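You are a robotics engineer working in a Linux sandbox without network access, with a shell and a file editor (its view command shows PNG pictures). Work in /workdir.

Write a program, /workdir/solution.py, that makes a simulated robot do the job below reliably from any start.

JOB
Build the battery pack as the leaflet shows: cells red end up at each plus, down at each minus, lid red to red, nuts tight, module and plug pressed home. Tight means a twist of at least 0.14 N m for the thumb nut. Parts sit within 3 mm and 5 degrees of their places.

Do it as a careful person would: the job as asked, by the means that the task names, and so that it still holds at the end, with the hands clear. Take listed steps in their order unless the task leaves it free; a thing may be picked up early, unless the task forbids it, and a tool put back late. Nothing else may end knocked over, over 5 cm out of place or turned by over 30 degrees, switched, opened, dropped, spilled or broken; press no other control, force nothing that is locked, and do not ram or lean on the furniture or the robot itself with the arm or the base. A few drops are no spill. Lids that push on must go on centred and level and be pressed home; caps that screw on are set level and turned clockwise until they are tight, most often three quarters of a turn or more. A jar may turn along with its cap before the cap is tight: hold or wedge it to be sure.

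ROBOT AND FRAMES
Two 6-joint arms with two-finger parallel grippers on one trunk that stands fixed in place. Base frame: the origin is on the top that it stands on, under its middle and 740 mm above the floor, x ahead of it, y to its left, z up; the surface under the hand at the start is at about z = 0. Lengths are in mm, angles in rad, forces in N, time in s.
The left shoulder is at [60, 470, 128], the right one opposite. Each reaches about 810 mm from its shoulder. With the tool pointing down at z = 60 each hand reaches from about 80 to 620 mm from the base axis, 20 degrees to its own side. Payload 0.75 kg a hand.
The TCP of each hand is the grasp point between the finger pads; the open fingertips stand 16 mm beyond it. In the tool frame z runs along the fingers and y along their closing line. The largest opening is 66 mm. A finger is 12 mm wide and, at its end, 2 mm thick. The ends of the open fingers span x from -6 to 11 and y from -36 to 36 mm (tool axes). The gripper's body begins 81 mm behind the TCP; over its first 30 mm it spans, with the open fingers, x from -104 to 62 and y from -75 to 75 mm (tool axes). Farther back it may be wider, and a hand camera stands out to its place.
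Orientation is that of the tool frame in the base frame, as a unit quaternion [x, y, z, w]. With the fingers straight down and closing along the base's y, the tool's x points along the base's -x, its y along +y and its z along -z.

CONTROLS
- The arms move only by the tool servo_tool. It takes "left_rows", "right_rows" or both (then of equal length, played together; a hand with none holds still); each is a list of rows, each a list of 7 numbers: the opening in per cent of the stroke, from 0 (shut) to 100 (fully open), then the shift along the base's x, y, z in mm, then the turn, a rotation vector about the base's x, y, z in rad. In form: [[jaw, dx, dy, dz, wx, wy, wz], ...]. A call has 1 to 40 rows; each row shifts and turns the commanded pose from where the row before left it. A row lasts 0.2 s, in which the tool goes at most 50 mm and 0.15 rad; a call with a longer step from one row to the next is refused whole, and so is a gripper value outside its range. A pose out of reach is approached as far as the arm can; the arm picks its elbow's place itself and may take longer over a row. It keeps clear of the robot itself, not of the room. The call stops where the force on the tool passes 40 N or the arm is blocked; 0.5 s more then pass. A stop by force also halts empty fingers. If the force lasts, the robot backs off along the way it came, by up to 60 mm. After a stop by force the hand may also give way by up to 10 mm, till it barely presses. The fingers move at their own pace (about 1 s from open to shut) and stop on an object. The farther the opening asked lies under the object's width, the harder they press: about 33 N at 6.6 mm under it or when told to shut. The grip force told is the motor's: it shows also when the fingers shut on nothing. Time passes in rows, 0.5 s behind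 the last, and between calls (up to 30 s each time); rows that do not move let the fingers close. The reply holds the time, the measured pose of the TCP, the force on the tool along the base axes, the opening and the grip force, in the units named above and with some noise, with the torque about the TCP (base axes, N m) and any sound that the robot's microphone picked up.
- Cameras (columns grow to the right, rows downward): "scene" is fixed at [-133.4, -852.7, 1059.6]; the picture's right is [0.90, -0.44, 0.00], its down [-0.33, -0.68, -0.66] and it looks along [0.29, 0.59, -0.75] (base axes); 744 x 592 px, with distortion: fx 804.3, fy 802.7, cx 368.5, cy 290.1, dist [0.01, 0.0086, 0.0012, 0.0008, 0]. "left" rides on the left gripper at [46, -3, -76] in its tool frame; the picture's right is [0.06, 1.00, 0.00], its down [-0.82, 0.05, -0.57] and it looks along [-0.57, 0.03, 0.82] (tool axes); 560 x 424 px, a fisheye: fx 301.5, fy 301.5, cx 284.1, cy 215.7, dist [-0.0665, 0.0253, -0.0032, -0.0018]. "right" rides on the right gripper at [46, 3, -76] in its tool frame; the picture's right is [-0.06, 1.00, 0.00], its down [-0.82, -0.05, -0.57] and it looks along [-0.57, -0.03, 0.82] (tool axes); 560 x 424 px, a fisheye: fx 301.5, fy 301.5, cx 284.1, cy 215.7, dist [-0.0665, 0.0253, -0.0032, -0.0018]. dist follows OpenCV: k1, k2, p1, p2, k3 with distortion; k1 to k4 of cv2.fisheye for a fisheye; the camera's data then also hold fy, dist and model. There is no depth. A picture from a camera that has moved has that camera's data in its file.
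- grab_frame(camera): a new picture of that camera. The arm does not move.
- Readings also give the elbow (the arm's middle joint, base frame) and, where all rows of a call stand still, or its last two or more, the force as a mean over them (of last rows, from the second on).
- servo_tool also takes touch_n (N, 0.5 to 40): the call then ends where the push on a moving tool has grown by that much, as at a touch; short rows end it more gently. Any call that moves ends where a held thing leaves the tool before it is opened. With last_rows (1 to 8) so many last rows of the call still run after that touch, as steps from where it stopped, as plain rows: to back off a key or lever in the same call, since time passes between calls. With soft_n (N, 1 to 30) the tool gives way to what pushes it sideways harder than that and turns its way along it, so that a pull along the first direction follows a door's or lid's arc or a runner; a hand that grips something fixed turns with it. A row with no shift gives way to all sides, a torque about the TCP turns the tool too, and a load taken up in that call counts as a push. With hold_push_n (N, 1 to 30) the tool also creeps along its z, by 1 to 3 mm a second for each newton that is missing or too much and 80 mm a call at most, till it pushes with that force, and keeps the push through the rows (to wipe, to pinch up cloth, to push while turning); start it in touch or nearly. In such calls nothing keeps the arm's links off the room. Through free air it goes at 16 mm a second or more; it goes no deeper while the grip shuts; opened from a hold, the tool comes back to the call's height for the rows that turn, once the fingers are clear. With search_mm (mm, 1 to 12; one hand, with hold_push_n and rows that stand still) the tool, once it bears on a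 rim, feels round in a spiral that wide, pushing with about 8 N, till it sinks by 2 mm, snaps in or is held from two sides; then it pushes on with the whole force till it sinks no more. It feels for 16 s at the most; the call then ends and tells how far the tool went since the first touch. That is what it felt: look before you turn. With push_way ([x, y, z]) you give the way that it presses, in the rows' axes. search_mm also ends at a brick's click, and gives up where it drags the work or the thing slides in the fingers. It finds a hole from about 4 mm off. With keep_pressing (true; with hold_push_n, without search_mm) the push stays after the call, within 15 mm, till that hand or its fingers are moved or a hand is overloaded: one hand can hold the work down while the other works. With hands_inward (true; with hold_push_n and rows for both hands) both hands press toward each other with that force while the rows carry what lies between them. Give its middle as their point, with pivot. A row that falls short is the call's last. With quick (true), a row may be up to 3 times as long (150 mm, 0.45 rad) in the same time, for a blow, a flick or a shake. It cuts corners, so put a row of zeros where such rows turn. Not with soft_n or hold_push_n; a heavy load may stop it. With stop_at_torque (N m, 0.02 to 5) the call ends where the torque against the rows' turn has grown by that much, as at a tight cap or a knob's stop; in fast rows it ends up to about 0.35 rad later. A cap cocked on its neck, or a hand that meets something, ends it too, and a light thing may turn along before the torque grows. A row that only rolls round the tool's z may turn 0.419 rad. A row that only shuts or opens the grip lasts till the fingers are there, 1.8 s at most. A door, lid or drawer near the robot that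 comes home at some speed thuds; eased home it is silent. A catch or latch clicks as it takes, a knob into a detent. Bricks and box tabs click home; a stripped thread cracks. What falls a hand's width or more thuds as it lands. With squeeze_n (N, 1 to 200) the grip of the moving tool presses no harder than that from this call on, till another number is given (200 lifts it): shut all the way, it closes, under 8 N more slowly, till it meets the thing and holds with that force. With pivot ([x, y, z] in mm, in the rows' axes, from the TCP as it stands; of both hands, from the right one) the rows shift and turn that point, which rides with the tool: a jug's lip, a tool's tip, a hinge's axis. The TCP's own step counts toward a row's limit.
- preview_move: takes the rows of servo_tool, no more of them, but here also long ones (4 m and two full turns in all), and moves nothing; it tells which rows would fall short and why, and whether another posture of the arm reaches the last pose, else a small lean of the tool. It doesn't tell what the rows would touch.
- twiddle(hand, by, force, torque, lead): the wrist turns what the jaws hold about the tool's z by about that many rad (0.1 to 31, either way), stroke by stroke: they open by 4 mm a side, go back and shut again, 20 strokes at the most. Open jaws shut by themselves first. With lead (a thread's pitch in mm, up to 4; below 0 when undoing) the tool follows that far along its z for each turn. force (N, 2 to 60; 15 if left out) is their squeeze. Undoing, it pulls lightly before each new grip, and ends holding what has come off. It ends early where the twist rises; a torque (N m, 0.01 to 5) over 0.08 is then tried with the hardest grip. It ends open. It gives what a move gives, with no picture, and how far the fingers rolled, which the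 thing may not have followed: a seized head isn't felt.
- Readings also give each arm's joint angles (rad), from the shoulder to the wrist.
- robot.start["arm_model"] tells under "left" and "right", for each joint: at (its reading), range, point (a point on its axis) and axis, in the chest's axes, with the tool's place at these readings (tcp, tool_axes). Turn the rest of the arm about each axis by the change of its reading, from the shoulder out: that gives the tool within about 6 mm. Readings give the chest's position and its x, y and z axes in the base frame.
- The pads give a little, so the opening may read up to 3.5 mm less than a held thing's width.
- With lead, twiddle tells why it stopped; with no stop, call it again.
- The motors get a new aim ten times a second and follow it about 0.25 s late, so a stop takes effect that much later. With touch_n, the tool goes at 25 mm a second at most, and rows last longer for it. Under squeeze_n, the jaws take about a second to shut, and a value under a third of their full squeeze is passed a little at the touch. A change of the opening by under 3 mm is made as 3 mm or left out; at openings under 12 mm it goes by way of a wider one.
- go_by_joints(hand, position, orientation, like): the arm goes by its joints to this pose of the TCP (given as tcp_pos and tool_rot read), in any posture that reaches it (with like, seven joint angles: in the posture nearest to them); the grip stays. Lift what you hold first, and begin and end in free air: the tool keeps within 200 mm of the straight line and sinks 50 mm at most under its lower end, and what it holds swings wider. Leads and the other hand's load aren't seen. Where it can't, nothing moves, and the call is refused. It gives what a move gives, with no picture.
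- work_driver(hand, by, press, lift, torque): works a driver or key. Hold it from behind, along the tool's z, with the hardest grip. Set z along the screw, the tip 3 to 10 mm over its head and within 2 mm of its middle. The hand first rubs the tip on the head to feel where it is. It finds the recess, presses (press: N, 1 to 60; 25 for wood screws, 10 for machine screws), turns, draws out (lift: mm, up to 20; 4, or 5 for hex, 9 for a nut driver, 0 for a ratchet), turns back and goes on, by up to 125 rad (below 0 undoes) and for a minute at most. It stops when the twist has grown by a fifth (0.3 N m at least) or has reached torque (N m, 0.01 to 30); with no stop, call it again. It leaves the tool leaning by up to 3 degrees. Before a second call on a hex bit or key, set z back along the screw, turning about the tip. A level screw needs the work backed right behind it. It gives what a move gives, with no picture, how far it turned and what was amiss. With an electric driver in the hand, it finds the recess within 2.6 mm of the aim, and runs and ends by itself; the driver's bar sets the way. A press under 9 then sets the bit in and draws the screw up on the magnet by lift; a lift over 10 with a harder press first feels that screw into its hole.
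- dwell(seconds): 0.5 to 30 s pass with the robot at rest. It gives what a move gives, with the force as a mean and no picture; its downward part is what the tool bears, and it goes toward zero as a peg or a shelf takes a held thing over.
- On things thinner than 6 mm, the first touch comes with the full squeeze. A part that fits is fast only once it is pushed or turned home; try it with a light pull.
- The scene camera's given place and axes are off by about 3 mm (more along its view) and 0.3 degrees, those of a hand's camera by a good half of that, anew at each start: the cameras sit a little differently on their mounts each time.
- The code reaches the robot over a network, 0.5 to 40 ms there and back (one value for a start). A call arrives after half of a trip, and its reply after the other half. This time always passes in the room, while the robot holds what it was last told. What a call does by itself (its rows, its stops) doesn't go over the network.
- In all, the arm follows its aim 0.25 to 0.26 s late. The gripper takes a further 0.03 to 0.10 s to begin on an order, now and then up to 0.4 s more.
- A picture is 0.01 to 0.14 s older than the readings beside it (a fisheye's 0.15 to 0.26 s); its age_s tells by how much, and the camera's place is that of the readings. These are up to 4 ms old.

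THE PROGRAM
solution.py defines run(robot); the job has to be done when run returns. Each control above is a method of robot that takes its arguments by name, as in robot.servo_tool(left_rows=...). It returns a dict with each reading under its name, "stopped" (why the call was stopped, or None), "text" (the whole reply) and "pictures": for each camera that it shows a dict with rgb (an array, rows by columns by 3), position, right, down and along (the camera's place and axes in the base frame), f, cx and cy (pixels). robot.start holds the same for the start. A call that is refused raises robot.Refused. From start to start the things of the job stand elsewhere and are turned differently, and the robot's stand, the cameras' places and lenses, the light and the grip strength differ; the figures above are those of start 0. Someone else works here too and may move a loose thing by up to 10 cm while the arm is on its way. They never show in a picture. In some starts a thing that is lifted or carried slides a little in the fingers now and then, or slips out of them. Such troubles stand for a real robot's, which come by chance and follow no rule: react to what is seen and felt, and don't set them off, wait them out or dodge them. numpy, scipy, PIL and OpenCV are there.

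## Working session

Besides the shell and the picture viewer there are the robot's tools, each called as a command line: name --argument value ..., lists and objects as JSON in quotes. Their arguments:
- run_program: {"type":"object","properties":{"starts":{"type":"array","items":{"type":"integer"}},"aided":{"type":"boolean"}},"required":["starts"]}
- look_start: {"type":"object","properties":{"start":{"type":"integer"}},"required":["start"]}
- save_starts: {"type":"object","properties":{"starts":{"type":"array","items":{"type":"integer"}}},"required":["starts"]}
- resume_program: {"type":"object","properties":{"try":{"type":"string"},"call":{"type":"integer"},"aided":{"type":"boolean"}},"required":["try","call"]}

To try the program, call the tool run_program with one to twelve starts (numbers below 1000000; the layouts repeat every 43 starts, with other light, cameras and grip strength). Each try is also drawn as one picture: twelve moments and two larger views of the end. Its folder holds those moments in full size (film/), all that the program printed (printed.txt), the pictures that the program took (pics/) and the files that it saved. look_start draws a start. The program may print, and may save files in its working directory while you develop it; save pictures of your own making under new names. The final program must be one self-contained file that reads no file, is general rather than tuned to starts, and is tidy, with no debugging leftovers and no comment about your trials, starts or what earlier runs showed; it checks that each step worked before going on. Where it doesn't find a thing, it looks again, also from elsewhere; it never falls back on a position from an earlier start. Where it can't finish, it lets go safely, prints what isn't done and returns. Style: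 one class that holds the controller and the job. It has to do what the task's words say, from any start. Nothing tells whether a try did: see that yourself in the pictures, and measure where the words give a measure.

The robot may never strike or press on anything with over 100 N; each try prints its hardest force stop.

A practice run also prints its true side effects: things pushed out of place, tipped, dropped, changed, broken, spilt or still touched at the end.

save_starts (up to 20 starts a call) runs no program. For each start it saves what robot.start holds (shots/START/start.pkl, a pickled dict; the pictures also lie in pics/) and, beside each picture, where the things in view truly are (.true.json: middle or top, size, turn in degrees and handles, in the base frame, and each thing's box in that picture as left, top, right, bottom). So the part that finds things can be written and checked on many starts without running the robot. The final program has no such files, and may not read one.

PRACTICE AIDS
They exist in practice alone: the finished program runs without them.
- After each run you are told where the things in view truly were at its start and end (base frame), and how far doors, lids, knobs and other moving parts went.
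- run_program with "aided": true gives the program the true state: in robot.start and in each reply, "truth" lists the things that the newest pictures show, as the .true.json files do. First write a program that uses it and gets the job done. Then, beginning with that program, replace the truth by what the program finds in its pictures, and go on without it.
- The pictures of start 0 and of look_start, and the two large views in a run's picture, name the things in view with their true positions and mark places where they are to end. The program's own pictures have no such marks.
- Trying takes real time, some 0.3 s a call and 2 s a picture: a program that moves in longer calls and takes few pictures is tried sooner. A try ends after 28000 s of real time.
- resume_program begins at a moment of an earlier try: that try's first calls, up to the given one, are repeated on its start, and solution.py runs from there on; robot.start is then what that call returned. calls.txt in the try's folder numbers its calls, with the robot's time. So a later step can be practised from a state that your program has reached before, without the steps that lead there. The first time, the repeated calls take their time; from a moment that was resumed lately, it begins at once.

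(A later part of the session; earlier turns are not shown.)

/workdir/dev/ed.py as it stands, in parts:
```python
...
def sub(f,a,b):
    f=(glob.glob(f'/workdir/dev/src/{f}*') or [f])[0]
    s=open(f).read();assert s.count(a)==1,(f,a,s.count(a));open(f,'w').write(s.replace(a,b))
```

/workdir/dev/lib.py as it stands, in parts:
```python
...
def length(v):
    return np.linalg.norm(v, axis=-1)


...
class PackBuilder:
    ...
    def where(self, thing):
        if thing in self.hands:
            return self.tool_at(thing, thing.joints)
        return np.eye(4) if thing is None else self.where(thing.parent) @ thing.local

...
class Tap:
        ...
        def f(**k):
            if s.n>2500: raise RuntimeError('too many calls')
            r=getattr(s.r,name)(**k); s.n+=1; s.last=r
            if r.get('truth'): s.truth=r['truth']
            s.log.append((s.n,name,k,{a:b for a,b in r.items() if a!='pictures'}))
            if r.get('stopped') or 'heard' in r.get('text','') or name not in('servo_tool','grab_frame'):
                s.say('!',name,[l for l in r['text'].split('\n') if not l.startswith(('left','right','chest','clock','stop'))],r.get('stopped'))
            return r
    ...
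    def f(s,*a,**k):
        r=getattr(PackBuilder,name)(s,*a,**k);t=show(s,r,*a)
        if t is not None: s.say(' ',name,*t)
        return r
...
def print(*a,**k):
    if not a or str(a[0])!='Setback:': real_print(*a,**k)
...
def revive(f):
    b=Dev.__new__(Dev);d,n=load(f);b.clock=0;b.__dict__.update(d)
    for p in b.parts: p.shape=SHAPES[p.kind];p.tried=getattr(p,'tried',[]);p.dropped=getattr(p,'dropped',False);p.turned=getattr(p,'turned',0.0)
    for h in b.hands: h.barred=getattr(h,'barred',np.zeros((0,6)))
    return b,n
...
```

```bash
cd /workdir/dev; export OMP_NUM_THREADS=1; cat > t18.py <<'E'
from lib import *
import glob,sys
for r in sys.argv[1:]:
    last=None;out=[]
    for n in sorted(int(f.split('_')[-1][:-4]) for f in glob.glob(f'../runs/{r}/post_*.pkl')):
        b,_=revive(f'../runs/{r}/post_{n}.pkl')
        if b.cradle.local is None: continue
        w=b.where(b.cradle);p=np.r_[w[:2,3],np.degrees(np.arctan2(w[1,0],w[0,0]))]
        if last is not None and (length(p[:2]-last[:2])>2 or abs((p[2]-last[2]+180)%360-180)>1.5): out.append(f'{n}:{(p-last).round(0)}')
        last=p
    print(r,' '.join(out))
E
python t18.py 052_start106 052_start112 052_start116 052_start121; awk '$1>=236 && $1<=275' ../runs/052_start112/log.txt | cut -c1-120
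```

```text
052_start106 10:[-2.  4.  0.] 12:[-2.  1.  0.] 437:[-2.  1.  1.] 482:[-3.  1.  2.] 511:[-3.  1.  2.]
052_start112 7:[-1.  7. -0.] 17:[-1.  2. -0.]
052_start116 7:[-2. -5. -0.] 10:[-2. -2. -0.]
052_start121 
236   nudge [-0.2 -0.3 -0.2] F [ 1. -8.  3.] w 41.9
237   set_jaw F [-0. -9.  3.] w 29.4
239    fit l 0.2mm 0.08deg cr0:0.53 st1:0.70 sp8:0.34 li9:0.84 0.8s
239   seen sp8 0.34 0.72 15742
239    fit l 0.0mm 0.00deg cr0:0.53 st1:0.70 sp8:0.36 li9:0.84 0.5s
239   seen sp8 0.36 0.71 15905
241    fit l 1.1mm 0.26deg cr0:0.84 st1:0.79 ce2:0.67 ce3:0.92 ce5:0.76 ce7:0.94 sp8:0.33 li9:0.83 nu10:0.95 nu11:0.73 m
241   seen sp8 0.33 0.74 15926
241   seen cr0 0.84 0.97 2554
243    fit l 0.4mm 0.18deg cr0:0.98 st1:0.86 sp8:0.34 li9:0.93 nu10:0.86 nu11:0.68 mo12:0.35 0.6s
243   seen sp8 0.34 0.72 16105
243   seen cr0 0.98 1.00 1826
245   nudge [-1.1  1.9 -3.5] F [ 2. -5. -0.] w 29.4
246   nudge [-0.6  1.3 -1. ] F [-2.  3. -2.] w 29.4
247   nudge [ 0.2 -0.1  1.1] F [-2.  4. -1.] w 29.4
248   nudge [ 0.5 -1.2  0.8] F [-0.  1.  0.] w 29.4
249   nudge [ 0.3 -1.3  0.5] F [ 1. -0.  1.] w 29.4
250   nudge [ 0.7 -2.8  5.7] F [ 0. -1. 11.] w 29.4
251   nudge [ 0.6 -2.6  5.6] F [-0. -2. 11.] w 29.4
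251   lower False [ 2.5 13.1]
253    fit l 0.7mm 0.30deg cr0:0.96 st1:0.97 sp8:0.34 li9:0.71 nu10:0.86 nu11:0.82 mo12:0.35 0.7s
253   seen sp8 0.34 0.71 16078
253   seen cr0 0.96 0.99 970
255   nudge [0.4 0.5 0.5] F [-0.  0.  2.] w 29.4
256   nudge [0.8 0.2 0.3] F [ 1. -0.  1.] w 29.4
257   nudge [ 0.5 -1.6  4.9] F [ 1. -2. 11.] w 29.4
258   nudge [ 0.4 -1.6  4.8] F [-1. -1. 11.] w 29.4
258   lower False [ 1.7 11.4]
260    fit l 0.6mm 0.09deg cr0:0.98 st1:0.88 sp8:0.35 li9:0.99 nu10:0.84 nu11:0.54 mo12:0.41 0.3s
260   seen sp8 0.35 0.71 15993
260   seen cr0 0.98 0.95 1229
262   nudge [0.1 0.8 0.7] F [ 0. -0.  1.] w 29.4
263   nudge [-2.4 -2.1  0.3] F [ 0. -0.  2.] w 29.4
264   nudge [-2.9 -3.6  0.7] F [-2.  3. -0.] w 29.4
265   nudge [-1.9 -5.6  5.3] F [ 1. -2.  9.] w 29.4
266   nudge [-1.8 -5.7  5.2] F [ 0. -2. 11.] w 29.4
266   lower False [ 6. 12.]
268    fit l 0.3mm 0.11deg cr0:0.81 st1:0.84 sp8:0.29 li9:0.95 nu10:0.92 nu11:0.96 mo12:0.41 0.4s
268   seen sp8 0.29 0.71 16094
268    fit l 0.4mm 0.04deg cr0:0.91 st1:0.92 sp8:0.36 li9:0.94 nu10:0.92 nu11:0.85 mo12:0.41 0.5s
268   seen sp8 0.36 0.72 16022
268   seen cr0 0.91 0.74 178 hidden None
270   nudge [ 0.1  0.6 -0.8] F [ 3. -4.  0.] w 29.4
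271   nudge [ 0.3 -0.2 -0.3] F [ 2. -3. -0.] w 29.4
272   nudge [-0.9 -0.  -0.1] F [ 1. -0.  1.] w 29.4
273   nudge [-0.2 -1.7  6. ] F [-1. -0. 12.] w 29.4
274   nudge [-0.2 -1.7  6. ] F [-1. -0. 12.] w 29.4
274   lower False [ 1.6 14.8]
```

```bash
cd /workdir/dev; ls; wc -l src/*; grep -n "ASIDE" -r src
```

```text
a3.py
a6.py
a7.py
a8.py
a9.py
b1.py
b2.py
b3.py
b4.py
b5.py
b6.py
ba.py
ba6.pkl
base.py
build.sh
c1.py
c2.py
cal21.pkl
cal28.pkl
cal35.pkl
cal4.pkl
chk.py
cl.py
crop.py
d1.pkl
d1.py
d2.py
d3.py
d4.py
draw.py
e1.py
e2.py
e3.py
e4.py
ed.py
edg.py
f1.py
fake.py
fitshape.py
hooks.py
k1.py
k2.py
k3.py
kin.py
lag.py
lib.py
m1.png
m2.png
m3.png
mont.py
n1.py
n2.py
n3.py
n4.py
n5.py
n6.py
n7.py
nutp.py
nuts.py
pal.pkl
pal.py
pal2.npy
pal2.py
plot.py
pv.py
pz.py
rect.py
refit.py
rel.py
sc1.py
sc2.py
sc3.py
shapes.py
show.py
slip.py
sm.py
src
strokes.py
t1.py
t10.pkl
t10.py
t11.py
t12.py
t13.py
t14.py
t15.py
t16.py
t17.py
t18.py
t2.py
t3.py
t4.py
t5.py
t6.py
t7.py
t8.py
t9.py
tilt.py
tr.py
v0.py
v1.py
w1.py
w2.py
w3.py
x1.py
x2.py
x3.py
x4.py
x5.py
x6.py
x7.py
x8.py
x9.py
xs.py
y1.py
y2.py
y3.py
y4.py
y5.py
y6.py
y7.py
y8.py
y9.py
   107 src/10_geometry.py
   119 src/20_parts.py
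   268 src/30_vision.py
   182 src/35_detect.py
    90 src/40_arm.py
    72 src/45_grasps.py
   277 src/50_state.py
   114 src/55_motion.py
   158 src/60_plan.py
   204 src/65_find.py
   388 src/70_skills.py
  1979 total
src/50_state.py:15:ASIDE = [(0, 0), (1.3, 0), (-1.3, 0), (0, 1.3), (0, -1.3), (2.6, 0), (-2.6, 0)]
src/70_skills.py:92:        for ahead, across in np.multiply(ASIDE if seat.parent else ASIDE[:1], 0.2 if fit else 1):
```

```bash
cd /workdir/dev; cat build.sh; cat y1.py; cat hooks.py; cat t10.py; cat chk.py
```

```text
#!/bin/bash
# build.sh experiment.py [resume-file]
cd /workdir/dev
cat src/*.py > lib.py
if [ "$1" = final ]; then cp lib.py ../solution.py; exit; fi
cat hooks.py >> lib.py
( cat lib.py; echo "RESUME='$2'"; cat $1 ) > ../solution.py
python -m py_compile ../solution.py
def experiment(b):
    if RESUME: b.take_stock=lambda:None
    b.build()


# ================= development hooks
import pickle, time, sys, os, traceback
np.set_printoptions(precision=2, suppress=True, linewidth=200)
TRUE_KIND={'cell cradle':'cradle','teal cell':'cell','yellow cell spacer':'spacer','contact lid':'lid','thumb nut':'nut','blue protection module':'module','orange link plug':'plug','cell stand':'stand'}
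class Tap:
    def __init__(s,robot): s.r=robot; s.start=robot.start; s.Refused=robot.Refused; s.n=0; s.log=[]; s.truth=robot.start.get('truth'); s.f=open('log.txt','w'); s.t0=time.time()
    def say(s,*a):
        print(s.n,*a,file=s.f,flush=True)
    def __getattr__(s,name):
        def f(**k):
            if s.n>2500: raise RuntimeError('too many calls')
            r=getattr(s.r,name)(**k); s.n+=1; s.last=r
            if r.get('truth'): s.truth=r['truth']
            s.log.append((s.n,name,k,{a:b for a,b in r.items() if a!='pictures'}))
            if r.get('stopped') or 'heard' in r.get('text','') or name not in('servo_tool','grab_frame'):
                s.say('!',name,[l for l in r['text'].split('\n') if not l.startswith(('left','right','chest','clock','stop'))],r.get('stopped'))
            return r
        return f
def true_pose(t):
    k=TRUE_KIND[t['name']];R=turn([0,0,np.radians(t['yaw'])])@turn([np.radians(t['tilt']),0,0]);c=np.array(t['centre'],float)
    if k=='cell': c[2]=np.mean(t['foot_top_z']);return pose(c,R)
    if k=='plug': return pose(c-R[:,2]*16,R)
    return pose([c[0],c[1],t['foot_top_z'][0]],R)
def traced(name,show):
    def f(s,*a,**k):
        r=getattr(PackBuilder,name)(s,*a,**k);t=show(s,r,*a)
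        if t is not None: s.say(' ',name,*t)
        return r
    return f
def pn(s,p): return '%s%d'%(p.kind[:2],s.parts.index(p))
def vs_truth(s,p):
    c=apply(s.where(p),p.shape.middle);t=[np.array(t['centre'])-c for t in s.robot.truth or [] if TRUE_KIND.get(t['name'])==p.kind]
    return min(t,key=length).round(0) if t else None
def state(s,h): return ['F',h.force.round(0),'w',h.opening]
def nudged(s,r,h,point,place,*a): return [(apply(s.where(h),point)-place).round(1),*state(s,h)]
class Dev(PackBuilder):
    def say(s,*a): s.robot.say(*a)
    def dump(s):
        return pickle.dumps(({k:v for k,v in s.__dict__.items() if k!='robot' and not callable(v)},s.robot.n))
    def keep(s,tag):
        open(f'ck_{s.robot.n}.pkl','wb').write(s.dump());s.say('== checkpoint',tag)
    def picture(s,hand):
        v=super().picture(hand);open(f'pre_{s.robot.n}.pkl','wb').write(s.dump());return v
    def refine(s,view):
        t=time.time();c=view.camera.copy();super().refine(view);d=untwist(inverse(c)@view.camera)
        s.say('   fit',view.hand.name[0],'%.1fmm %.2fdeg'%(length(d[:3]),np.degrees(length(d[3:]))),' '.join('%s:%.2f'%(pn(s,p),p.match) for p in s.known() if p.match),'%.1fs'%(time.time()-t))
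        open(f'post_{s.robot.n}.pkl','wb').write(s.dump())
    def advance(s):
        s.keep(s.undone()[0].name if s.undone() else 'end');return super().advance()
    def persist(s,action):
        def f():
            try: return action()
            except (Setback,s.robot.Refused) as e: s.say('SETBACK',e);SB.append(e);raise
            except Impasse as e: s.say('SETBACK Impasse',e);raise
            except Exception as e: s.say('SETBACK Error',traceback.format_exc());SB.append(e);raise
        return super().persist(f)
    try_out=traced('try_out',lambda s,r,v,p,w:[pn(s,p),'tilt %.0f'%np.degrees(np.arccos(w[2,2].clip(-1,1))),'%.2f'%r,[(t['centre'],t['tilt']) for t in s.robot.truth or [] if TRUE_KIND.get(t['name'])==p.kind and length(t['centre']-w[:3,3])<40]])
    find_in_seat=traced('find_in_seat',lambda s,r,v,p:[pn(s,p)] if r else None)
    spot=traced('spot',lambda s,r,v,p:[v.hand.name[0],pn(s,p),r,'%.2f'%SCORE[0],*([s.where(p)[:3,3].round(0),vs_truth(s,p)] if r else [])])
    count_cells=traced('count_cells',lambda s,r,v:[[(pn(s,c),int(round(c.local[2,2]))) for c in s.known('cell') if c.parent is s.stand]])
    seen=traced('seen',lambda s,r,v,p:[pn(s,p),'%.2f %.2f %d'%(p.match or 0,*agreement(v,s.scene(),s.known().index(p))),*([] if r else ['NOT' if r is False else 'hidden',vs_truth(s,p)])])
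    choose=traced('choose',lambda s,l,st:l and [pn(s,l.part),l.hand.name,l.grasp.tool[2,2].round(2),'%.2f'%l.cost,'direct' if l.seat is st.seat else l.seat.local[:3,3]])
    nudge=traced('nudge',nudged)
    set_jaw=traced('set_jaw',lambda s,r,h,o:state(s,h) if o==0 else None)
    release=traced('release',lambda s,r,l:[pn(s,l.part),untwist(inverse(l.seat.local)@l.part.local)*[1,1,1,57,57,57]])
    roll=traced('roll',lambda s,r,h,j,a,*x:['%.2f T %.2f'%(a,r),*state(s,h),[(t['centre'][2],t['yaw']) for t in s.robot.truth or [] if 'nut' in t['name'] and t['centre'][2]>50]])
    press=traced('press',lambda s,r,l,a:[r,np.round(s.misfit(l),1),s.snaps])
    thread=traced('thread',lambda s,r,l,a:[r,'lower True' if r else '',np.round(s.misfit(l),1)])
    turning_room=traced('turning_room',lambda s,r,*a:[r[0].name,'%.1f %.1f'%r[1:]])
    pull=traced('pull',lambda s,r,*a:['%.2f'%r])
    lower=traced('lower',lambda s,r,l,*a:[r,np.round(s.misfit(l),1)])
    find_leaflet=traced('find_leaflet',lambda s,r,v:[apply(s.fixtures[-1][1],(0,0,149)).round(),np.degrees(untwist(s.fixtures[-1][1]@inverse(LEAFLET_LEAN))[5]).round(),[(t['centre'],t['yaw']) for t in s.robot.start.get('truth',[]) if 'leaf' in t['name']],s.cradle.local is not None and vs_truth(s,s.cradle)])
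    def learn_play(s,h,*a):
        b=h.bias;super().learn_play(h,*a);d=length((chain(h.joints+h.bias)[-1]-chain(h.joints)[-1])[:3,3])
        if d>12: s.say('   bias %.0f'%d,h.bias,h.play*1000)
    def pushing(s,h,j,point,force):
        if force>7 or force==0: s.say('   push',force,apply(s.where(h),point),*state(s,h))
        return super().pushing(h,j,point,force)
SB=[];real_print=print
def print(*a,**k):
    if not a or str(a[0])!='Setback:': real_print(*a,**k)
SCORE=[0];_detect=detect
def detect(*a):
    r=_detect(*a);SCORE[0]=r[0];return r
class Loader(pickle.Unpickler):
    def find_class(s,m,n): return Record if n=='Record' else super().find_class(m,n)
def load(f): return Loader(open(f,'rb')).load()
def revive(f):
    b=Dev.__new__(Dev);d,n=load(f);b.clock=0;b.__dict__.update(d)
    for p in b.parts: p.shape=SHAPES[p.kind];p.tried=getattr(p,'tried',[]);p.dropped=getattr(p,'dropped',False);p.turned=getattr(p,'turned',0.0)
    for h in b.hands: h.barred=getattr(h,'barred',np.zeros((0,6)))
    return b,n
def run(robot):
    import __main__
    sys.modules.setdefault(Record.__module__,__main__)
    if not hasattr(sys.modules[Record.__module__],'Record'): sys.modules[Record.__module__].Record=Record
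    tap=Tap(robot)
    try:
        if RESUME:
            b,tap.n=revive(RESUME);b.robot=tap;tap.last=robot.start
            if type(robot).__name__=='Fake': robot.T={h.name:pose(h.shoulder)@chain(h.joints)[-1] for h in b.hands}
        else: b=Dev(tap)
        experiment(b)
    except Exception:
        tap.say(traceback.format_exc());print(traceback.format_exc()[-70:])
    pickle.dump(tap.log,open('calls.pkl','wb'));print(len(SB),'setbacks; real %.0f s'%(time.time()-tap.t0))
# nut angle since catch against the twist read
from lib import *
import glob,sys,re
def series(d):
    L={c[0]:c for c in load(d+'/calls.pkl')};out=[];cur=None
    def rel(n,which):
        T=L[n][3].get('truth') or [];cr=[t for t in T if 'cradle' in t['name']]
        if not cr: return None
        W=inverse(pose((*cr[0]['centre'][:2],0),turn(np.radians(cr[0]['yaw'])*Z)))
        for t in T:
            p=apply(W,t['centre'])
            if 'nut' in t['name'] and p[2]>80 and abs(p[0]-STUDS[which])<8: return -(t['yaw']-cr[0]['yaw']),t['centre'][2]
    for l in open(d+'/log.txt'):
        w=l.split()
        if len(w)<2 or not w[0].isdigit(): continue
        n=int(w[0])
        if 'checkpoint' in l and 'nut' in l: which=int(w[-1])-1
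        if w[1]=='thread' and w[2]=='True':
            r=rel(n-1,which)
            if r: cur=dict(d=d,which=which,a=0,y=r[0],rows=[]);out.append(cur);r=rel(n,which);cur['a']+=(r[0]-cur['y']+180)%360-180;cur['y']=r[0]
        if w[1]=='roll' and cur:
            r=rel(n,cur['which'])
            if r is None: cur['a']+=np.degrees(float(w[2]));cur['y']+=np.degrees(float(w[2]));continue
            cmd=np.degrees(float(w[2]));da=(r[0]-cur['y']-cmd*.7+180)%360-180+cmd*.7;cur['a']+=da;cur['y']=r[0]
            cur['rows'].append((cur['a'],da,float(w[4]),float(w[2]),r[1]))
    return [c for c in out if len(c['rows'])>8]
if __name__=='__main__':
    S=sum([series(d) for d in sorted(sum([glob.glob('../runs/%s_*'%r) for r in sys.argv[1:]],[]))],[])
    pickle.dump(S,open('t10.pkl','wb'))
    A=np.array([r for c in S for r in c['rows'] if r[3]<.3 and r[1]>7])
    for lo in range(1950,2400,15):
        m=(A[:,0]>=lo)&(A[:,0]<lo+15)
        if m.sum(): print(lo,m.sum(),'%.3f %.3f'%(A[m,2].mean(),A[m,2].std()))
    print(sorted(int(c['a']) for c in S))
# chk.py run : end state from the aided truth
from lib import *
import glob,sys
for r in sorted(glob.glob(f'../runs/{sys.argv[1]}*'),key=lambda d:int(d.split('start')[1])):
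    L=load(r+'/calls.pkl');TT=[c[3]['truth'] for c in L if c[3].get('truth')];got={};worst={}
    cr0=[t for T in TT for t in T if 'cradle' in t['name']][0]
    for T in TT:
        cr=[t for t in T if 'cradle' in t['name']]
        if not cr: continue
        cr=cr[0];W=inverse(pose((*cr['centre'][:2],0),turn(np.radians(cr['yaw'])*Z)))
        for t in T:
            k=TRUE_KIND.get(t['name']);p=apply(W,t['centre']);dy=(t['yaw']-cr['yaw']+180)%360-180
            if k=='cell' and abs(p[1])<5 and p[2]<46 and abs(p[0])<60: i=abs(SOCKETS-p[0]).argmin();got['c%d'%i]=(length(p-(SOCKETS[i],0,42.3)),abs(t['tilt']-180*(i%2)))
            elif k=='nut' and p[2]>80: got['n%d'%(p[0]>0)]=(length(p-(np.sign(p[0])*79.1,0,93)),t['tilt'])
            elif k in('spacer','lid','module','plug'):
                g=dict(spacer=(0,0,69),lid=(0,0,84),module=(-22,0,95.3),plug=(36,0,102))[k];got[k]=(length(p-g),max(t['tilt'],abs(dy) if k in('lid','module') else min(abs(dy),180-abs(dy))))
    bad={k:v for k,v in got.items() if v[0]>2.5 or v[1]>3}
    tw=[float(l.split()[2]) for l in open(r+'/log.txt') if l.split()[1:2]==['pull']]
    print(r[8:],len(got),'worst %.1f mm %d deg'%tuple(np.max(list(got.values()),0)),bad,'cradle moved %.0f mm %d deg'%(length(np.subtract(cr['centre'],cr0['centre'])),(cr['yaw']-cr0['yaw']+180)%360-180),[t for t in tw if t>.09],'Fmax %.0f'%max(length(np.array(c[3].get(h+'_force',[0]))) for c in L for h in SHOULDERS))
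```

```bash
cd /workdir/dev; python - <<'E'
from ed import sub
sub('50','ASIDE = [(0, 0), (1.3, 0), (-1.3, 0), (0, 1.3), (0, -1.3), (2.6, 0), (-2.6, 0)]','ASIDE = [(0, 0), (-1.3, 0), (1.3, 0), (-2.6, 0), (0, 1.3), (0, -1.3), (2.6, 0), (-3.9, 0)]')
E
./build.sh y1.py; sed -n 1,60p src/50_state.py; cat src/70_skills.py
```

```text
# ---------------------------------------------------------------- the controller and the job

KINDS = ["cradle", "stand", *["cell"] * 6, "spacer", "lid", "nut", "nut", "module", "plug"]
# Spread of an arm's errors: joint offsets, shift and turn of its foot, and what is left at the tool in any posture.
ARM_SPREAD = np.array([0.02, 0.008, 0.008, 0.05, 0.025, 0.03, 4, 4, 3, 0.007, 0.007, 0.003,
                       0.5, 0.5, 0.5, 0.004, 0.004, 0.002])
CAMERA_SPREAD = np.array([3, 3, 6, 0.006, 0.006, 0.006])
# The angles after which a nut holds on its stud, and up to which it runs free.
FIRST_TURN, RUN_DOWN = 0.7, 34.0
# The twists (N m, beyond the wrist's own friction) at which a nut is snug, tight and amply tight.
SNUG, TIGHT, AMPLE = 0.09, 0.15, 0.2
# The offsets at which a part that catches on its seat is tried again.
ASIDE = [(0, 0), (-1.3, 0), (1.3, 0), (-2.6, 0), (0, 1.3), (0, -1.3), (2.6, 0), (-3.9, 0)]
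# The seconds after which the job is given up.
TIME_LIMIT = 4500


def make_part(kind, slot):
    """What is known of a part; slot is its share of the filter's state.

    It lies at the pose local in its parent (a part, a hand or the table), in a seat or not. A rough place needs a
    nearer look. While the part is lost, local is None, hint tells where to look and ghost keeps its last place clear.
    """
    return Record(kind=kind, shape=SHAPES[kind], slot=slot, parent=None, local=None, seat=None, rough=True,
                  match=None, hint=None, ghost=[], dropped=False, tried=[], turned=0.0)


def make_hand(start, name, slot):
    """What is known of an arm and its camera; slot is its share of the filter's state.

    The joints trail their command by their droop, a bias, and their play against the way that they last went.
    """
    picture, opening = start["pictures"][name], start[name + "_grip_width"]
    tool = pose(start[name + "_tcp_pos"], Rotation.from_quat(start[name + "_tool_rot"]).as_matrix())
    joints, given = solve_joints(pose(-SHOULDERS[name]) @ tool), inverse(tool) @ camera_pose(picture)
    view = make_view(picture, given, opening)
    return Record(name=name, shoulder=SHOULDERS[name], slot=slot, error=np.zeros(18), given_mount=given,
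                  mount=measure_mount(view, given, opening), sight=Record(lens=view.lens, free=view.free),
                  joints=joints, command=joints, bias=np.zeros(6), play=PLAY, way=np.zeros(6), barred=np.zeros((0, 6)),
                  angles=start[name + "_joint angles"], force=0 * Z, torque=0 * Z, opening=opening, jaw=100.0,
                  held=None, leg=None, match=0.0)


def make_steps(cradle, lid):
    """The leaflet's steps in their order: a kind of part goes into a seat, or the nut in a seat is tightened."""
    def step(name, kind, parent, local, entry, hover):
        return Record(name=name, kind=kind, seat=make_seat(parent, local, entry, hover), tight=None)

    def tightening(name, nut):
        return Record(name=name, kind="nut", seat=nut.seat, tight=False)

    first, second = (step(f"set on thumb nut {i + 1}", "nut", cradle, pose((x, 0, 90.3)), 1.0, 32)
                     for i, x in enumerate(STUDS))
    return [*[step(f"put a cell into socket {i + 1}", "cell", cradle,
                   pose((SOCKETS[i], 0, CELL_IN_CRADLE)) @ spin(X, np.pi * i), 12.7, 75) for i in (0, 2, 4, 1, 3, 5)],
            step("put on the spacer", "spacer", cradle, pose(POST_TOP * Z), 28.3, 55),
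            step("put on the lid", "lid", cradle, pose((CELL_IN_CRADLE + CELL_HALF) * Z), 15.5, 45),
            first, tightening("tighten thumb nut 1", first), second, tightening("tighten thumb nut 2", second),

    # ------------------------------------------------------------ taking and putting

    def holds(self, hand, width):
        return -4.5 < hand.opening - width < 2

    def watch(self, hand):
        """Looks at the held part, which may have slid in the fingers."""
        part, view = hand.held, self.picture(hand)
        if not self.holds(hand, hand.leg.grasp.width):
            raise Setback(f"the {part.kind} has slipped out of the fingers")
        before = self.snapshot()
        for slide in (0.15, 1.5, 5, 12):
            self.restore(before)
            spread = adjoint(inverse(part.local)) @ np.diag([1, 0.05, 1, 0.002, 0.025, 0.002]) * slide
            spread[5] *= part.kind not in ("cell", "nut")
            self.covariance[part.slot, part.slot] += spread @ spread.T
            self.refine(view)
            if self.seen(view, part) and part.match > hand.match * (0.85 if slide < 1 else 0.7 if slide < 10 else 0):
                hand.match = part.match
                return view
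        self.restore(before)
        raise Setback(f"the {part.kind} sits askew in the fingers")

    def centre(self, hand, point, place, within):
        """Nudges a point of the tool till it is this near to a place along the table; gives the distance left."""
        for leeway in (1, 1, 1, 1.2, 1.4, 1.7, 2, 2.3):
            miss = (apply(self.where(hand), point) - place) / leeway
            if length(miss[:2]) < within and abs(miss[2]) < 1.5 or length(hand.force) > 18:
                break
            self.nudge(hand, point, place)
        return length(apply(self.where(hand), point) - place)

    def grip(self, hand, part, grasp, equal):
        """Comes down on a part with open fingers, looking on the way, and shuts them."""
        def tool(height=0.0):
            return raised(self.where(part) @ equal @ grasp.tool, height)

        self.set_jaw(hand, grasp.opening)
        heights = (55, 45, 35)
        self.travel(hand, tool(heights[np.argmax(self.room(hand, np.array([*map(tool, heights)])) > 0)]))
        self.confirm(self.look(hand), part)
        self.glide(hand, tool(25))
        self.confirm(self.look(hand), part)
        self.glide(hand, tool(8))
        self.nudge(hand, 10 * Z, apply(tool(), 10 * Z))
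        if self.centre(hand, 10 * Z, apply(tool(), 10 * Z), 1.5) > 5:
            raise Setback(f"the fingers don't get round the {part.kind}")
        self.set_jaw(hand, 0)
        if not self.holds(hand, grasp.width):
            self.set_jaw(hand, grasp.opening)
            self.lose(part)
            raise Setback(f"the fingers missed the {part.kind}")

    def take(self, leg):
        hand, part = leg.hand, leg.part
        hand.leg, part.turned = leg, 0.0
        part.tried.append((hand, leg.grasp))
        self.grip(hand, part, leg.grasp, leg.first)
        lift, local = 75 if part.parent else 40, inverse(self.where(hand)) @ self.where(part) @ leg.first
        local[1, 3] -= apply(local, apply(leg.grasp.tool, 0 * Z))[1]
        self.assign(part, hand, self.where(hand) @ local, (0.7, 0.02, 0.7, 0.02))
        hand.held, hand.match = part, 0.5
        self.glide(hand, raised(self.where(hand), lift))
        self.watch(hand)

    def target(self, leg, height=0.0, aside=0 * X):
        return pose(aside + height * Z) @ self.where(leg.seat.parent) @ leg.seat.local @ leg.last

    def misfit(self, leg):
        """How far the part's corners are from where they belong: along the table, and in height."""
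        corners = corners_of(leg.part.shape)
        miss = apply(self.where(leg.part), corners) - apply(self.target(leg), corners)
        return length(miss[:, :2].mean(0)), abs(miss[:, 2]).max()

    def look_at_seat(self, leg):
        for bearer in self.lineage(leg.seat.parent)[:1]:
            self.loosen(bearer, 0.5, 0.005)
        self.confirm(self.watch(leg.hand), leg.seat.parent)

    def put(self, leg):
        """Lines the held part up over its seat and lowers it; where it catches, it is tried again a little aside."""
        hand, part, seat = leg.hand, leg.part, leg.seat
        hand.leg, fit = leg, seat.parent and dict(nut=self.thread, module=self.press, plug=self.press).get(part.kind)
        sides = (30, -30) if seat.parent and part.shape.radius > 60 else (0,)
        hovers = np.array([self.target(leg, seat.hover) @ pose(side * Y) @ inverse(part.local) for side in sides])
        self.travel(hand, hovers[self.room(hand, hovers).argmax()])
        self.look_at_seat(leg)
        tip = -CELL_HALF * self.target(leg)[2, :3] * (part.kind == "cell" and bool(seat.parent))
        if tip.any():
            self.centre(hand, apply(part.local, tip), apply(self.target(leg, seat.hover - 2), tip), 1.5)
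        for ahead, across in np.multiply(ASIDE if seat.parent else ASIDE[:1], 0.2 if fit else 1):
            self.glide(hand, self.target(leg, seat.entry + 9) @ inverse(part.local))
            self.look_at_seat(leg)
            way = unit(np.cross(self.where(hand)[:3, 1], Z))
            aside = ahead * way + across * np.cross(Z, way)
            if seat.parent:
                self.glide(hand, self.target(leg, seat.entry + 5, aside) @ inverse(part.local), 20)
                self.centre(hand, apply(part.local, tip), apply(self.target(leg, seat.entry + 3, aside), tip), 0.8)
            if fit(leg, aside) if fit else self.lower(leg, tip, aside):
                return
        self.glide(hand, self.target(leg, seat.hover) @ inverse(part.local))
        self.put_aside(hand)
        raise Setback(f"the {part.kind} doesn't go into its place")

    def lower(self, leg, tip, aside):
        """Lowers the held part's tip in stages, each with a second, harder push if need be; tells if it has arrived."""
        hand, point = leg.hand, apply(leg.part.local, tip)
        for height in np.linspace(leg.seat.entry + 3, -2, 2 + int(leg.seat.entry / 8))[1:]:
            place, aside = apply(self.target(leg, height, aside), tip), 0 * X
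            for _ in range(2):
                self.nudge(hand, point, place, free=False)
                if (apply(self.where(hand), point) - place)[2] < 3 - min(height, 0):
                    break
            else:
                if leg.seat.parent:
                    return False
        if leg.seat.parent:
            self.look_at_seat(leg)
        return self.misfit(leg)[1] < (3.5 if leg.seat.parent else 7)

    def push(self, hand, point, force):
        self.send(hand, np.linspace(hand.command, self.pushing(hand, hand.joints, point, force), 4)[[1, 2, 3, 3, 3]])

    def touch_down(self, leg, aside):
        """Brings the held part onto its seat's rim in short steps, in which the joints' play can't lead it astray."""
        hand, point = leg.hand, leg.part.local[:3, 3]
        self.centre(hand, point, self.target(leg, leg.seat.entry + 1, aside)[:3, 3], 0.6)
        self.nudge(hand, point, self.target(leg, leg.seat.entry - 1.5, aside)[:3, 3], free=False)
        self.push(hand, point, 7)
        self.look_at_seat(leg)

    def thread(self, leg, aside):
        """Sets the held nut on its stud and, if the thread has caught it, starts it; tells if it has.

        The thread draws the nut onto its axis. A picture tells little of depth, so the nut is taken to be where its
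        line of sight meets the stud's height. One that looks off the axis is tried with a light pull.
        """
        self.touch_down(leg, aside)
        hand, nut = leg.hand, self.where(leg.part)
        miss, sight = (nut - self.target(leg))[:3, 3], (nut - self.where(hand) @ hand.mount)[:3, 3]
        if length(miss - sight * miss[2] / sight[2]) > 1.7 or abs(miss[2]) > 3 or length(nut[:2, 2]) > 0.08:
            seated = hand.command
            self.glide(hand, raised(self.where(hand), 9), free=False)
            if hand.force[2] > -5.5:
                return False
            self.send(hand, np.linspace(hand.command, seated, 5)[[1, 2, 3, 4, 4]])
            nut = self.where(leg.part)
        turned = self.joints_for(hand, nut @ spin(Z, -FIRST_TURN) @ inverse(leg.part.local))
        leg.part.turned = FIRST_TURN
        self.send(hand, hand.command + np.outer(ramp(FIRST_TURN, 1), turned - hand.joints))
        return True

    def press(self, leg, aside):
        """Sets the held part into its socket's mouth and pushes ever harder till it snaps; tells if it is home."""
        hand, point, snaps = leg.hand, leg.part.local[:3, 3], self.snaps
        self.touch_down(leg, aside)
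        if self.snaps == snaps and self.misfit(leg)[0] > 1.4:
            return False
        start = self.where(leg.part)
        for force in (15, 20, 25, 30, 36, 42):
            if self.snaps == snaps and hand.force[2] < 28 and length((self.where(leg.part) - start)[:2, 3]) < 3.6:
                self.push(hand, point, force)
        self.push(hand, point, 15)
        self.push(hand, point, 0)
        if self.snaps == snaps:
            self.look_at_seat(leg)
        return self.snaps > snaps or self.misfit(leg)[1] < 1.5

    def let_go(self, leg):
        hand, part, seat = leg.hand, leg.part, leg.seat
        where = self.where(seat.parent) @ seat.local
        if seat.parent is None:
            now = self.where(part) @ inverse(leg.last)
            where = pose((*now[:2, 3], where[2, 3]), turn(untwist(now @ inverse(where))[5] * Z) @ where[:3, :3])
        self.assign(part, seat.parent, where, (0.8, 0.01, 1.5, 0.02) if seat.parent else (2, 0.05, 0.05, 0.001), seat)
        hand.held, part.tried = None, []
        self.set_jaw(hand, leg.grasp.opening)

    def release(self, leg):
        """Eases the arm, opens the fingers, draws back and sees whether the part stays in its seat."""
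        hand = leg.hand
        if not leg.part.turned:
            self.nudge(hand, 10 * Z, apply(self.where(hand), 10 * Z), free=False)
        self.let_go(leg)
        self.glide(hand, raised(self.where(hand), 40))
        self.confirm(self.look(hand), leg.part)

    # ------------------------------------------------------------ tightening

    def over_nut(self, hand, nut, roll, height=0.0):
        """The posture in which a hand turns a nut, with its last joint at this angle."""
        return np.r_[self.joints_for(hand, raised(self.where(nut) @ TURNING_GRASP.tool, height))[:5], roll]

    def turning_room(self, nut):
        """A hand, and the ends of a long stretch of its last joint over which it keeps clear while it turns a nut."""
        costs = self.grasp_costs(nut, [self.where(nut)], [TURNING_GRASP])[0].ravel()
        rolls, balls = np.arange(-2.6, 2.61, 0.2), hand_balls(TURNING_GRASP.opening)
        body = balls[balls[:, 2] < -20]
        for hand in [self.hands[i] for i in costs.argsort() if np.isfinite(costs[i])]:
            postures = np.array([self.over_nut(hand, nut, roll) for roll in rolls])
            centres = np.array([apply(self.tool_at(hand, joints), body[:, :3]) for joints in postures])
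            gap = self.clearance(None, centres, body[:, 3], [nut]) * ~self.barred(hand, postures)
            for margin in (20, 15, 10, 5):
                stretches = np.flatnonzero(np.diff(np.r_[False, gap > margin, False])).reshape(-1, 2) - [0, 1]
                low, high = max(rolls[stretches], key=np.ptp, default=(0, 0))
                if high - low > 1.3:
                    return hand, low, high
        raise Setback("no room to turn a nut")

    def roll(self, hand, joints, angle, pace, push):
        """Turns the last joint on from this posture while pushing down; gives the twist that the wrist then bears."""
        aim, count = self.pushing(hand, np.r_[joints[:5], hand.joints[5]], 0 * Z, push), int(np.ceil(angle / pace))
        aim[5] = hand.command[5]
        self.send(hand, aim + np.outer(np.arange(count + 3).clip(0, count) * angle / count, LAST_JOINT))
        return -hand.torque @ self.where(hand)[:3, 2]

    def regrip(self, hand, nut, roll):
        """Opens the fingers, turns the hand back above the nut, comes down on it and shuts the fingers again."""
        self.set_jaw(hand, TURNING_GRASP.opening)
        self.drive(hand, [self.over_nut(hand, nut, angle, 15) for angle in (hand.joints[5], roll)], 400)
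        self.loosen(self.cradle, 1, 0.01)
        self.loosen(nut, 0.05, 0, 0.5)
        self.confirm(self.look(hand), nut)
        self.drive(hand, [self.over_nut(hand, nut, roll, 4)], 60)
        self.centre(hand, 10 * Z, apply(self.where(nut) @ TURNING_GRASP.tool, 10 * Z), 1.0)
        self.set_jaw(hand, 0)
        if not self.holds(hand, TURNING_GRASP.width):
            raise Setback("the fingers missed the nut")

    def pull(self, hand, nut, high, idle):
        """Turns on in short steps till the twist is ample or the fingers slip; gives the greatest twist beyond idle."""
        posture, width, twists = hand.joints, hand.opening, np.zeros(1)
        for _ in np.arange(posture[5], high, 0.2):
            twists = np.r_[twists, self.roll(hand, posture, 0.2, 0.1, 3) - idle]
            nut.turned += 0.2
            if hand.opening < width - 1.2 or max(twists) > AMPLE or sum(twists > SNUG) > 3:
                break
        return max(twists)

    def tighten(self, nut):
        """Runs a nut down in long strokes, feels for its seat in short ones, and pulls it tight with fresh grips."""
        (hand, low, high), idle, pulls = self.turning_room(nut), [0.06], np.zeros(0)
        self.set_jaw(hand, TURNING_GRASP.opening)
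        self.travel(hand, self.tool_at(hand, self.over_nut(hand, nut, low, 35)))
        self.confirm(self.look(hand), nut)
        while sum(pulls > TIGHT) < 2 and sum(pulls > SNUG) < 6:
            if nut.turned > 2 * RUN_DOWN or len(pulls) > 15:
                raise Impasse("a thumb nut doesn't get tight")
            self.regrip(hand, nut, self.random.uniform(low, low + 0.4))
            if nut.turned < RUN_DOWN - 0.5:
                angle = min(high - hand.joints[5], RUN_DOWN - nut.turned)
                idle.append(self.roll(hand, hand.joints, angle, 0.3, 3))
                nut.turned += angle
            else:
                pulls = np.r_[pulls, self.pull(hand, nut, high, min(np.median(idle), 0.08))]
        self.set_jaw(hand, TURNING_GRASP.opening)
        self.glide(hand, raised(self.where(hand), 35))
        self.confirm(self.look(hand), nut)
        if max(pulls) < TIGHT:
            raise Setback("the fingers slip before the nut is tight")

    # ------------------------------------------------------------ the job

    def choose(self, step):
        """The easiest next leg for a step, among the loose parts of its kind that point the right way best."""
        loose = [part for part in self.known(step.kind) if all(part.seat is not other.seat for other in self.steps)]
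        loose = [part for part in loose if part.parent in self.hands] or loose
        upright = [round(self.where(part)[2, 2] * step.seat.local[2, 2]) for part in loose]
        loose = [part for part, value in zip(loose, upright) if value == max(upright)]
        for part in (self.cradle, *[self.lineage(part)[0] for part in loose]):
            if part.rough and part.parent is None:
                self.inspect(part)
                return None
        leg = min((self.plan(part, step.seat, relays=False) for part in loose), key=lambda leg: leg.cost)
        if leg.cost > 2.5:
            leg = min((self.plan(part, step.seat) for part in loose), key=lambda leg: leg.cost)
        if np.isinf(leg.cost):
            raise Setback(f"no way to bring the {step.kind} to its place")
        return leg

    def seated(self, step):
        return next((part for part in self.parts if part.seat is step.seat), None)

    def undone(self):
        return [step for step in self.steps if step.tight is False or not self.seated(step)]

    def advance(self):
        """Does the next piece of work, or looks the finished pack over."""
        if self.clock > TIME_LIMIT:
            raise Impasse("the work takes too long")
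        self.find_missing()
        step = next(iter(self.undone()), None)
        if step is None:
            self.look_over()
        elif self.seated(step):
            self.tighten(self.seated(step))
            step.tight = True
        elif leg := self.choose(step):
            if not leg.hand.held:
                self.take(leg)
            self.put(leg)
            self.release(leg)
        return step is None

    def look_over(self):
        if view := self.view_of(self.outline(self.lid)):
            self.loosen(self.cradle, 1, 0.01)
            self.refine(view)
            for part in self.parts[self.parts.index(self.lid):]:
                self.confirm(view, part)

    def arrived(self, leg):
        if leg.part.kind == "nut":
            return leg.part.turned > 0
        return leg.seat.parent in self.known() and max(self.misfit(leg)) < 3

    def recover(self):
        """After a setback: a part that has reached its seat is let go, empty fingers open, and low hands rise."""
        for hand in self.hands:
            if hand.held and not self.holds(hand, hand.leg.grasp.width):
                self.lose(hand.held)
                hand.held = None
            if hand.held and self.arrived(hand.leg):
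                self.let_go(hand.leg)
            if not hand.held and hand.jaw == 0:
                self.set_jaw(hand, hand.opening + 12)
            if self.where(hand)[2, 3] < 150:
                self.glide(hand, raised(self.where(hand), 40), free=False)
            self.get_in_step(hand)

    def put_aside(self, hand):
        """Lowers the held part, however it sits in the fingers, onto a free spot of the table and lets go of it."""
        part, balls = hand.held, self.carried_balls(hand)
        lowest = np.r_[self.where(part)[:2, 3], (apply(self.where(hand), balls[:, :3])[:, 2] - balls[:, 3]).min()]
        tools = np.array([pose((*seat.local[:2, 3], 0), turn(self.random.uniform(-1, 1) * Z)) @ pose(-lowest)
                          for seat in self.resting_seats(part)]).reshape(-1, 4, 4) @ self.where(hand)
        room = np.minimum(self.room(hand, tools), self.room(hand, raised(tools, 40)))
        if room.max() < 5:
            raise Setback(f"no room to lay the {part.kind} down")
        self.travel(hand, raised(tools[room.argmax()], 40))
        self.glide(hand, raised(tools[room.argmax()], -2), 30, free=False)
        self.set_jaw(hand, hand.opening + 16)
        self.lose(part)
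        hand.held = None
        self.glide(hand, raised(self.where(hand), 50))

    def empty_hands(self):
        for hand in self.hands:
            if hand.held:
                self.put_aside(hand)

    def persist(self, action):
        """Carries out an action and tries it again after each setback, now and then from the start with empty hands."""
        for failures in range(9):
            try:
                if failures:
                    self.recover()
                if failures in (3, 6):
                    self.empty_hands()
                return action()
            except (Setback, self.robot.Refused, ValueError) as setback:
                print("Setback:", setback)
        raise Impasse("too many setbacks in a row")

    def withdraw(self):
        self.recover()
        self.empty_hands()
        for hand in self.hands:
            self.park(hand)

    def build(self):
        try:
            self.persist(self.take_stock)
            if not any(self.persist(self.advance) for _ in range(90)):
                raise Impasse("the work makes no headway")
        except Exception as trouble:
            print("Can't go on:", repr(trouble))
        try:
            self.persist(self.withdraw)
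        except Impasse:
            print("Not done: clear the hands")
        for step in self.undone():
            print("Not done:", step.name)


def run(robot):
    PackBuilder(robot).build()
```

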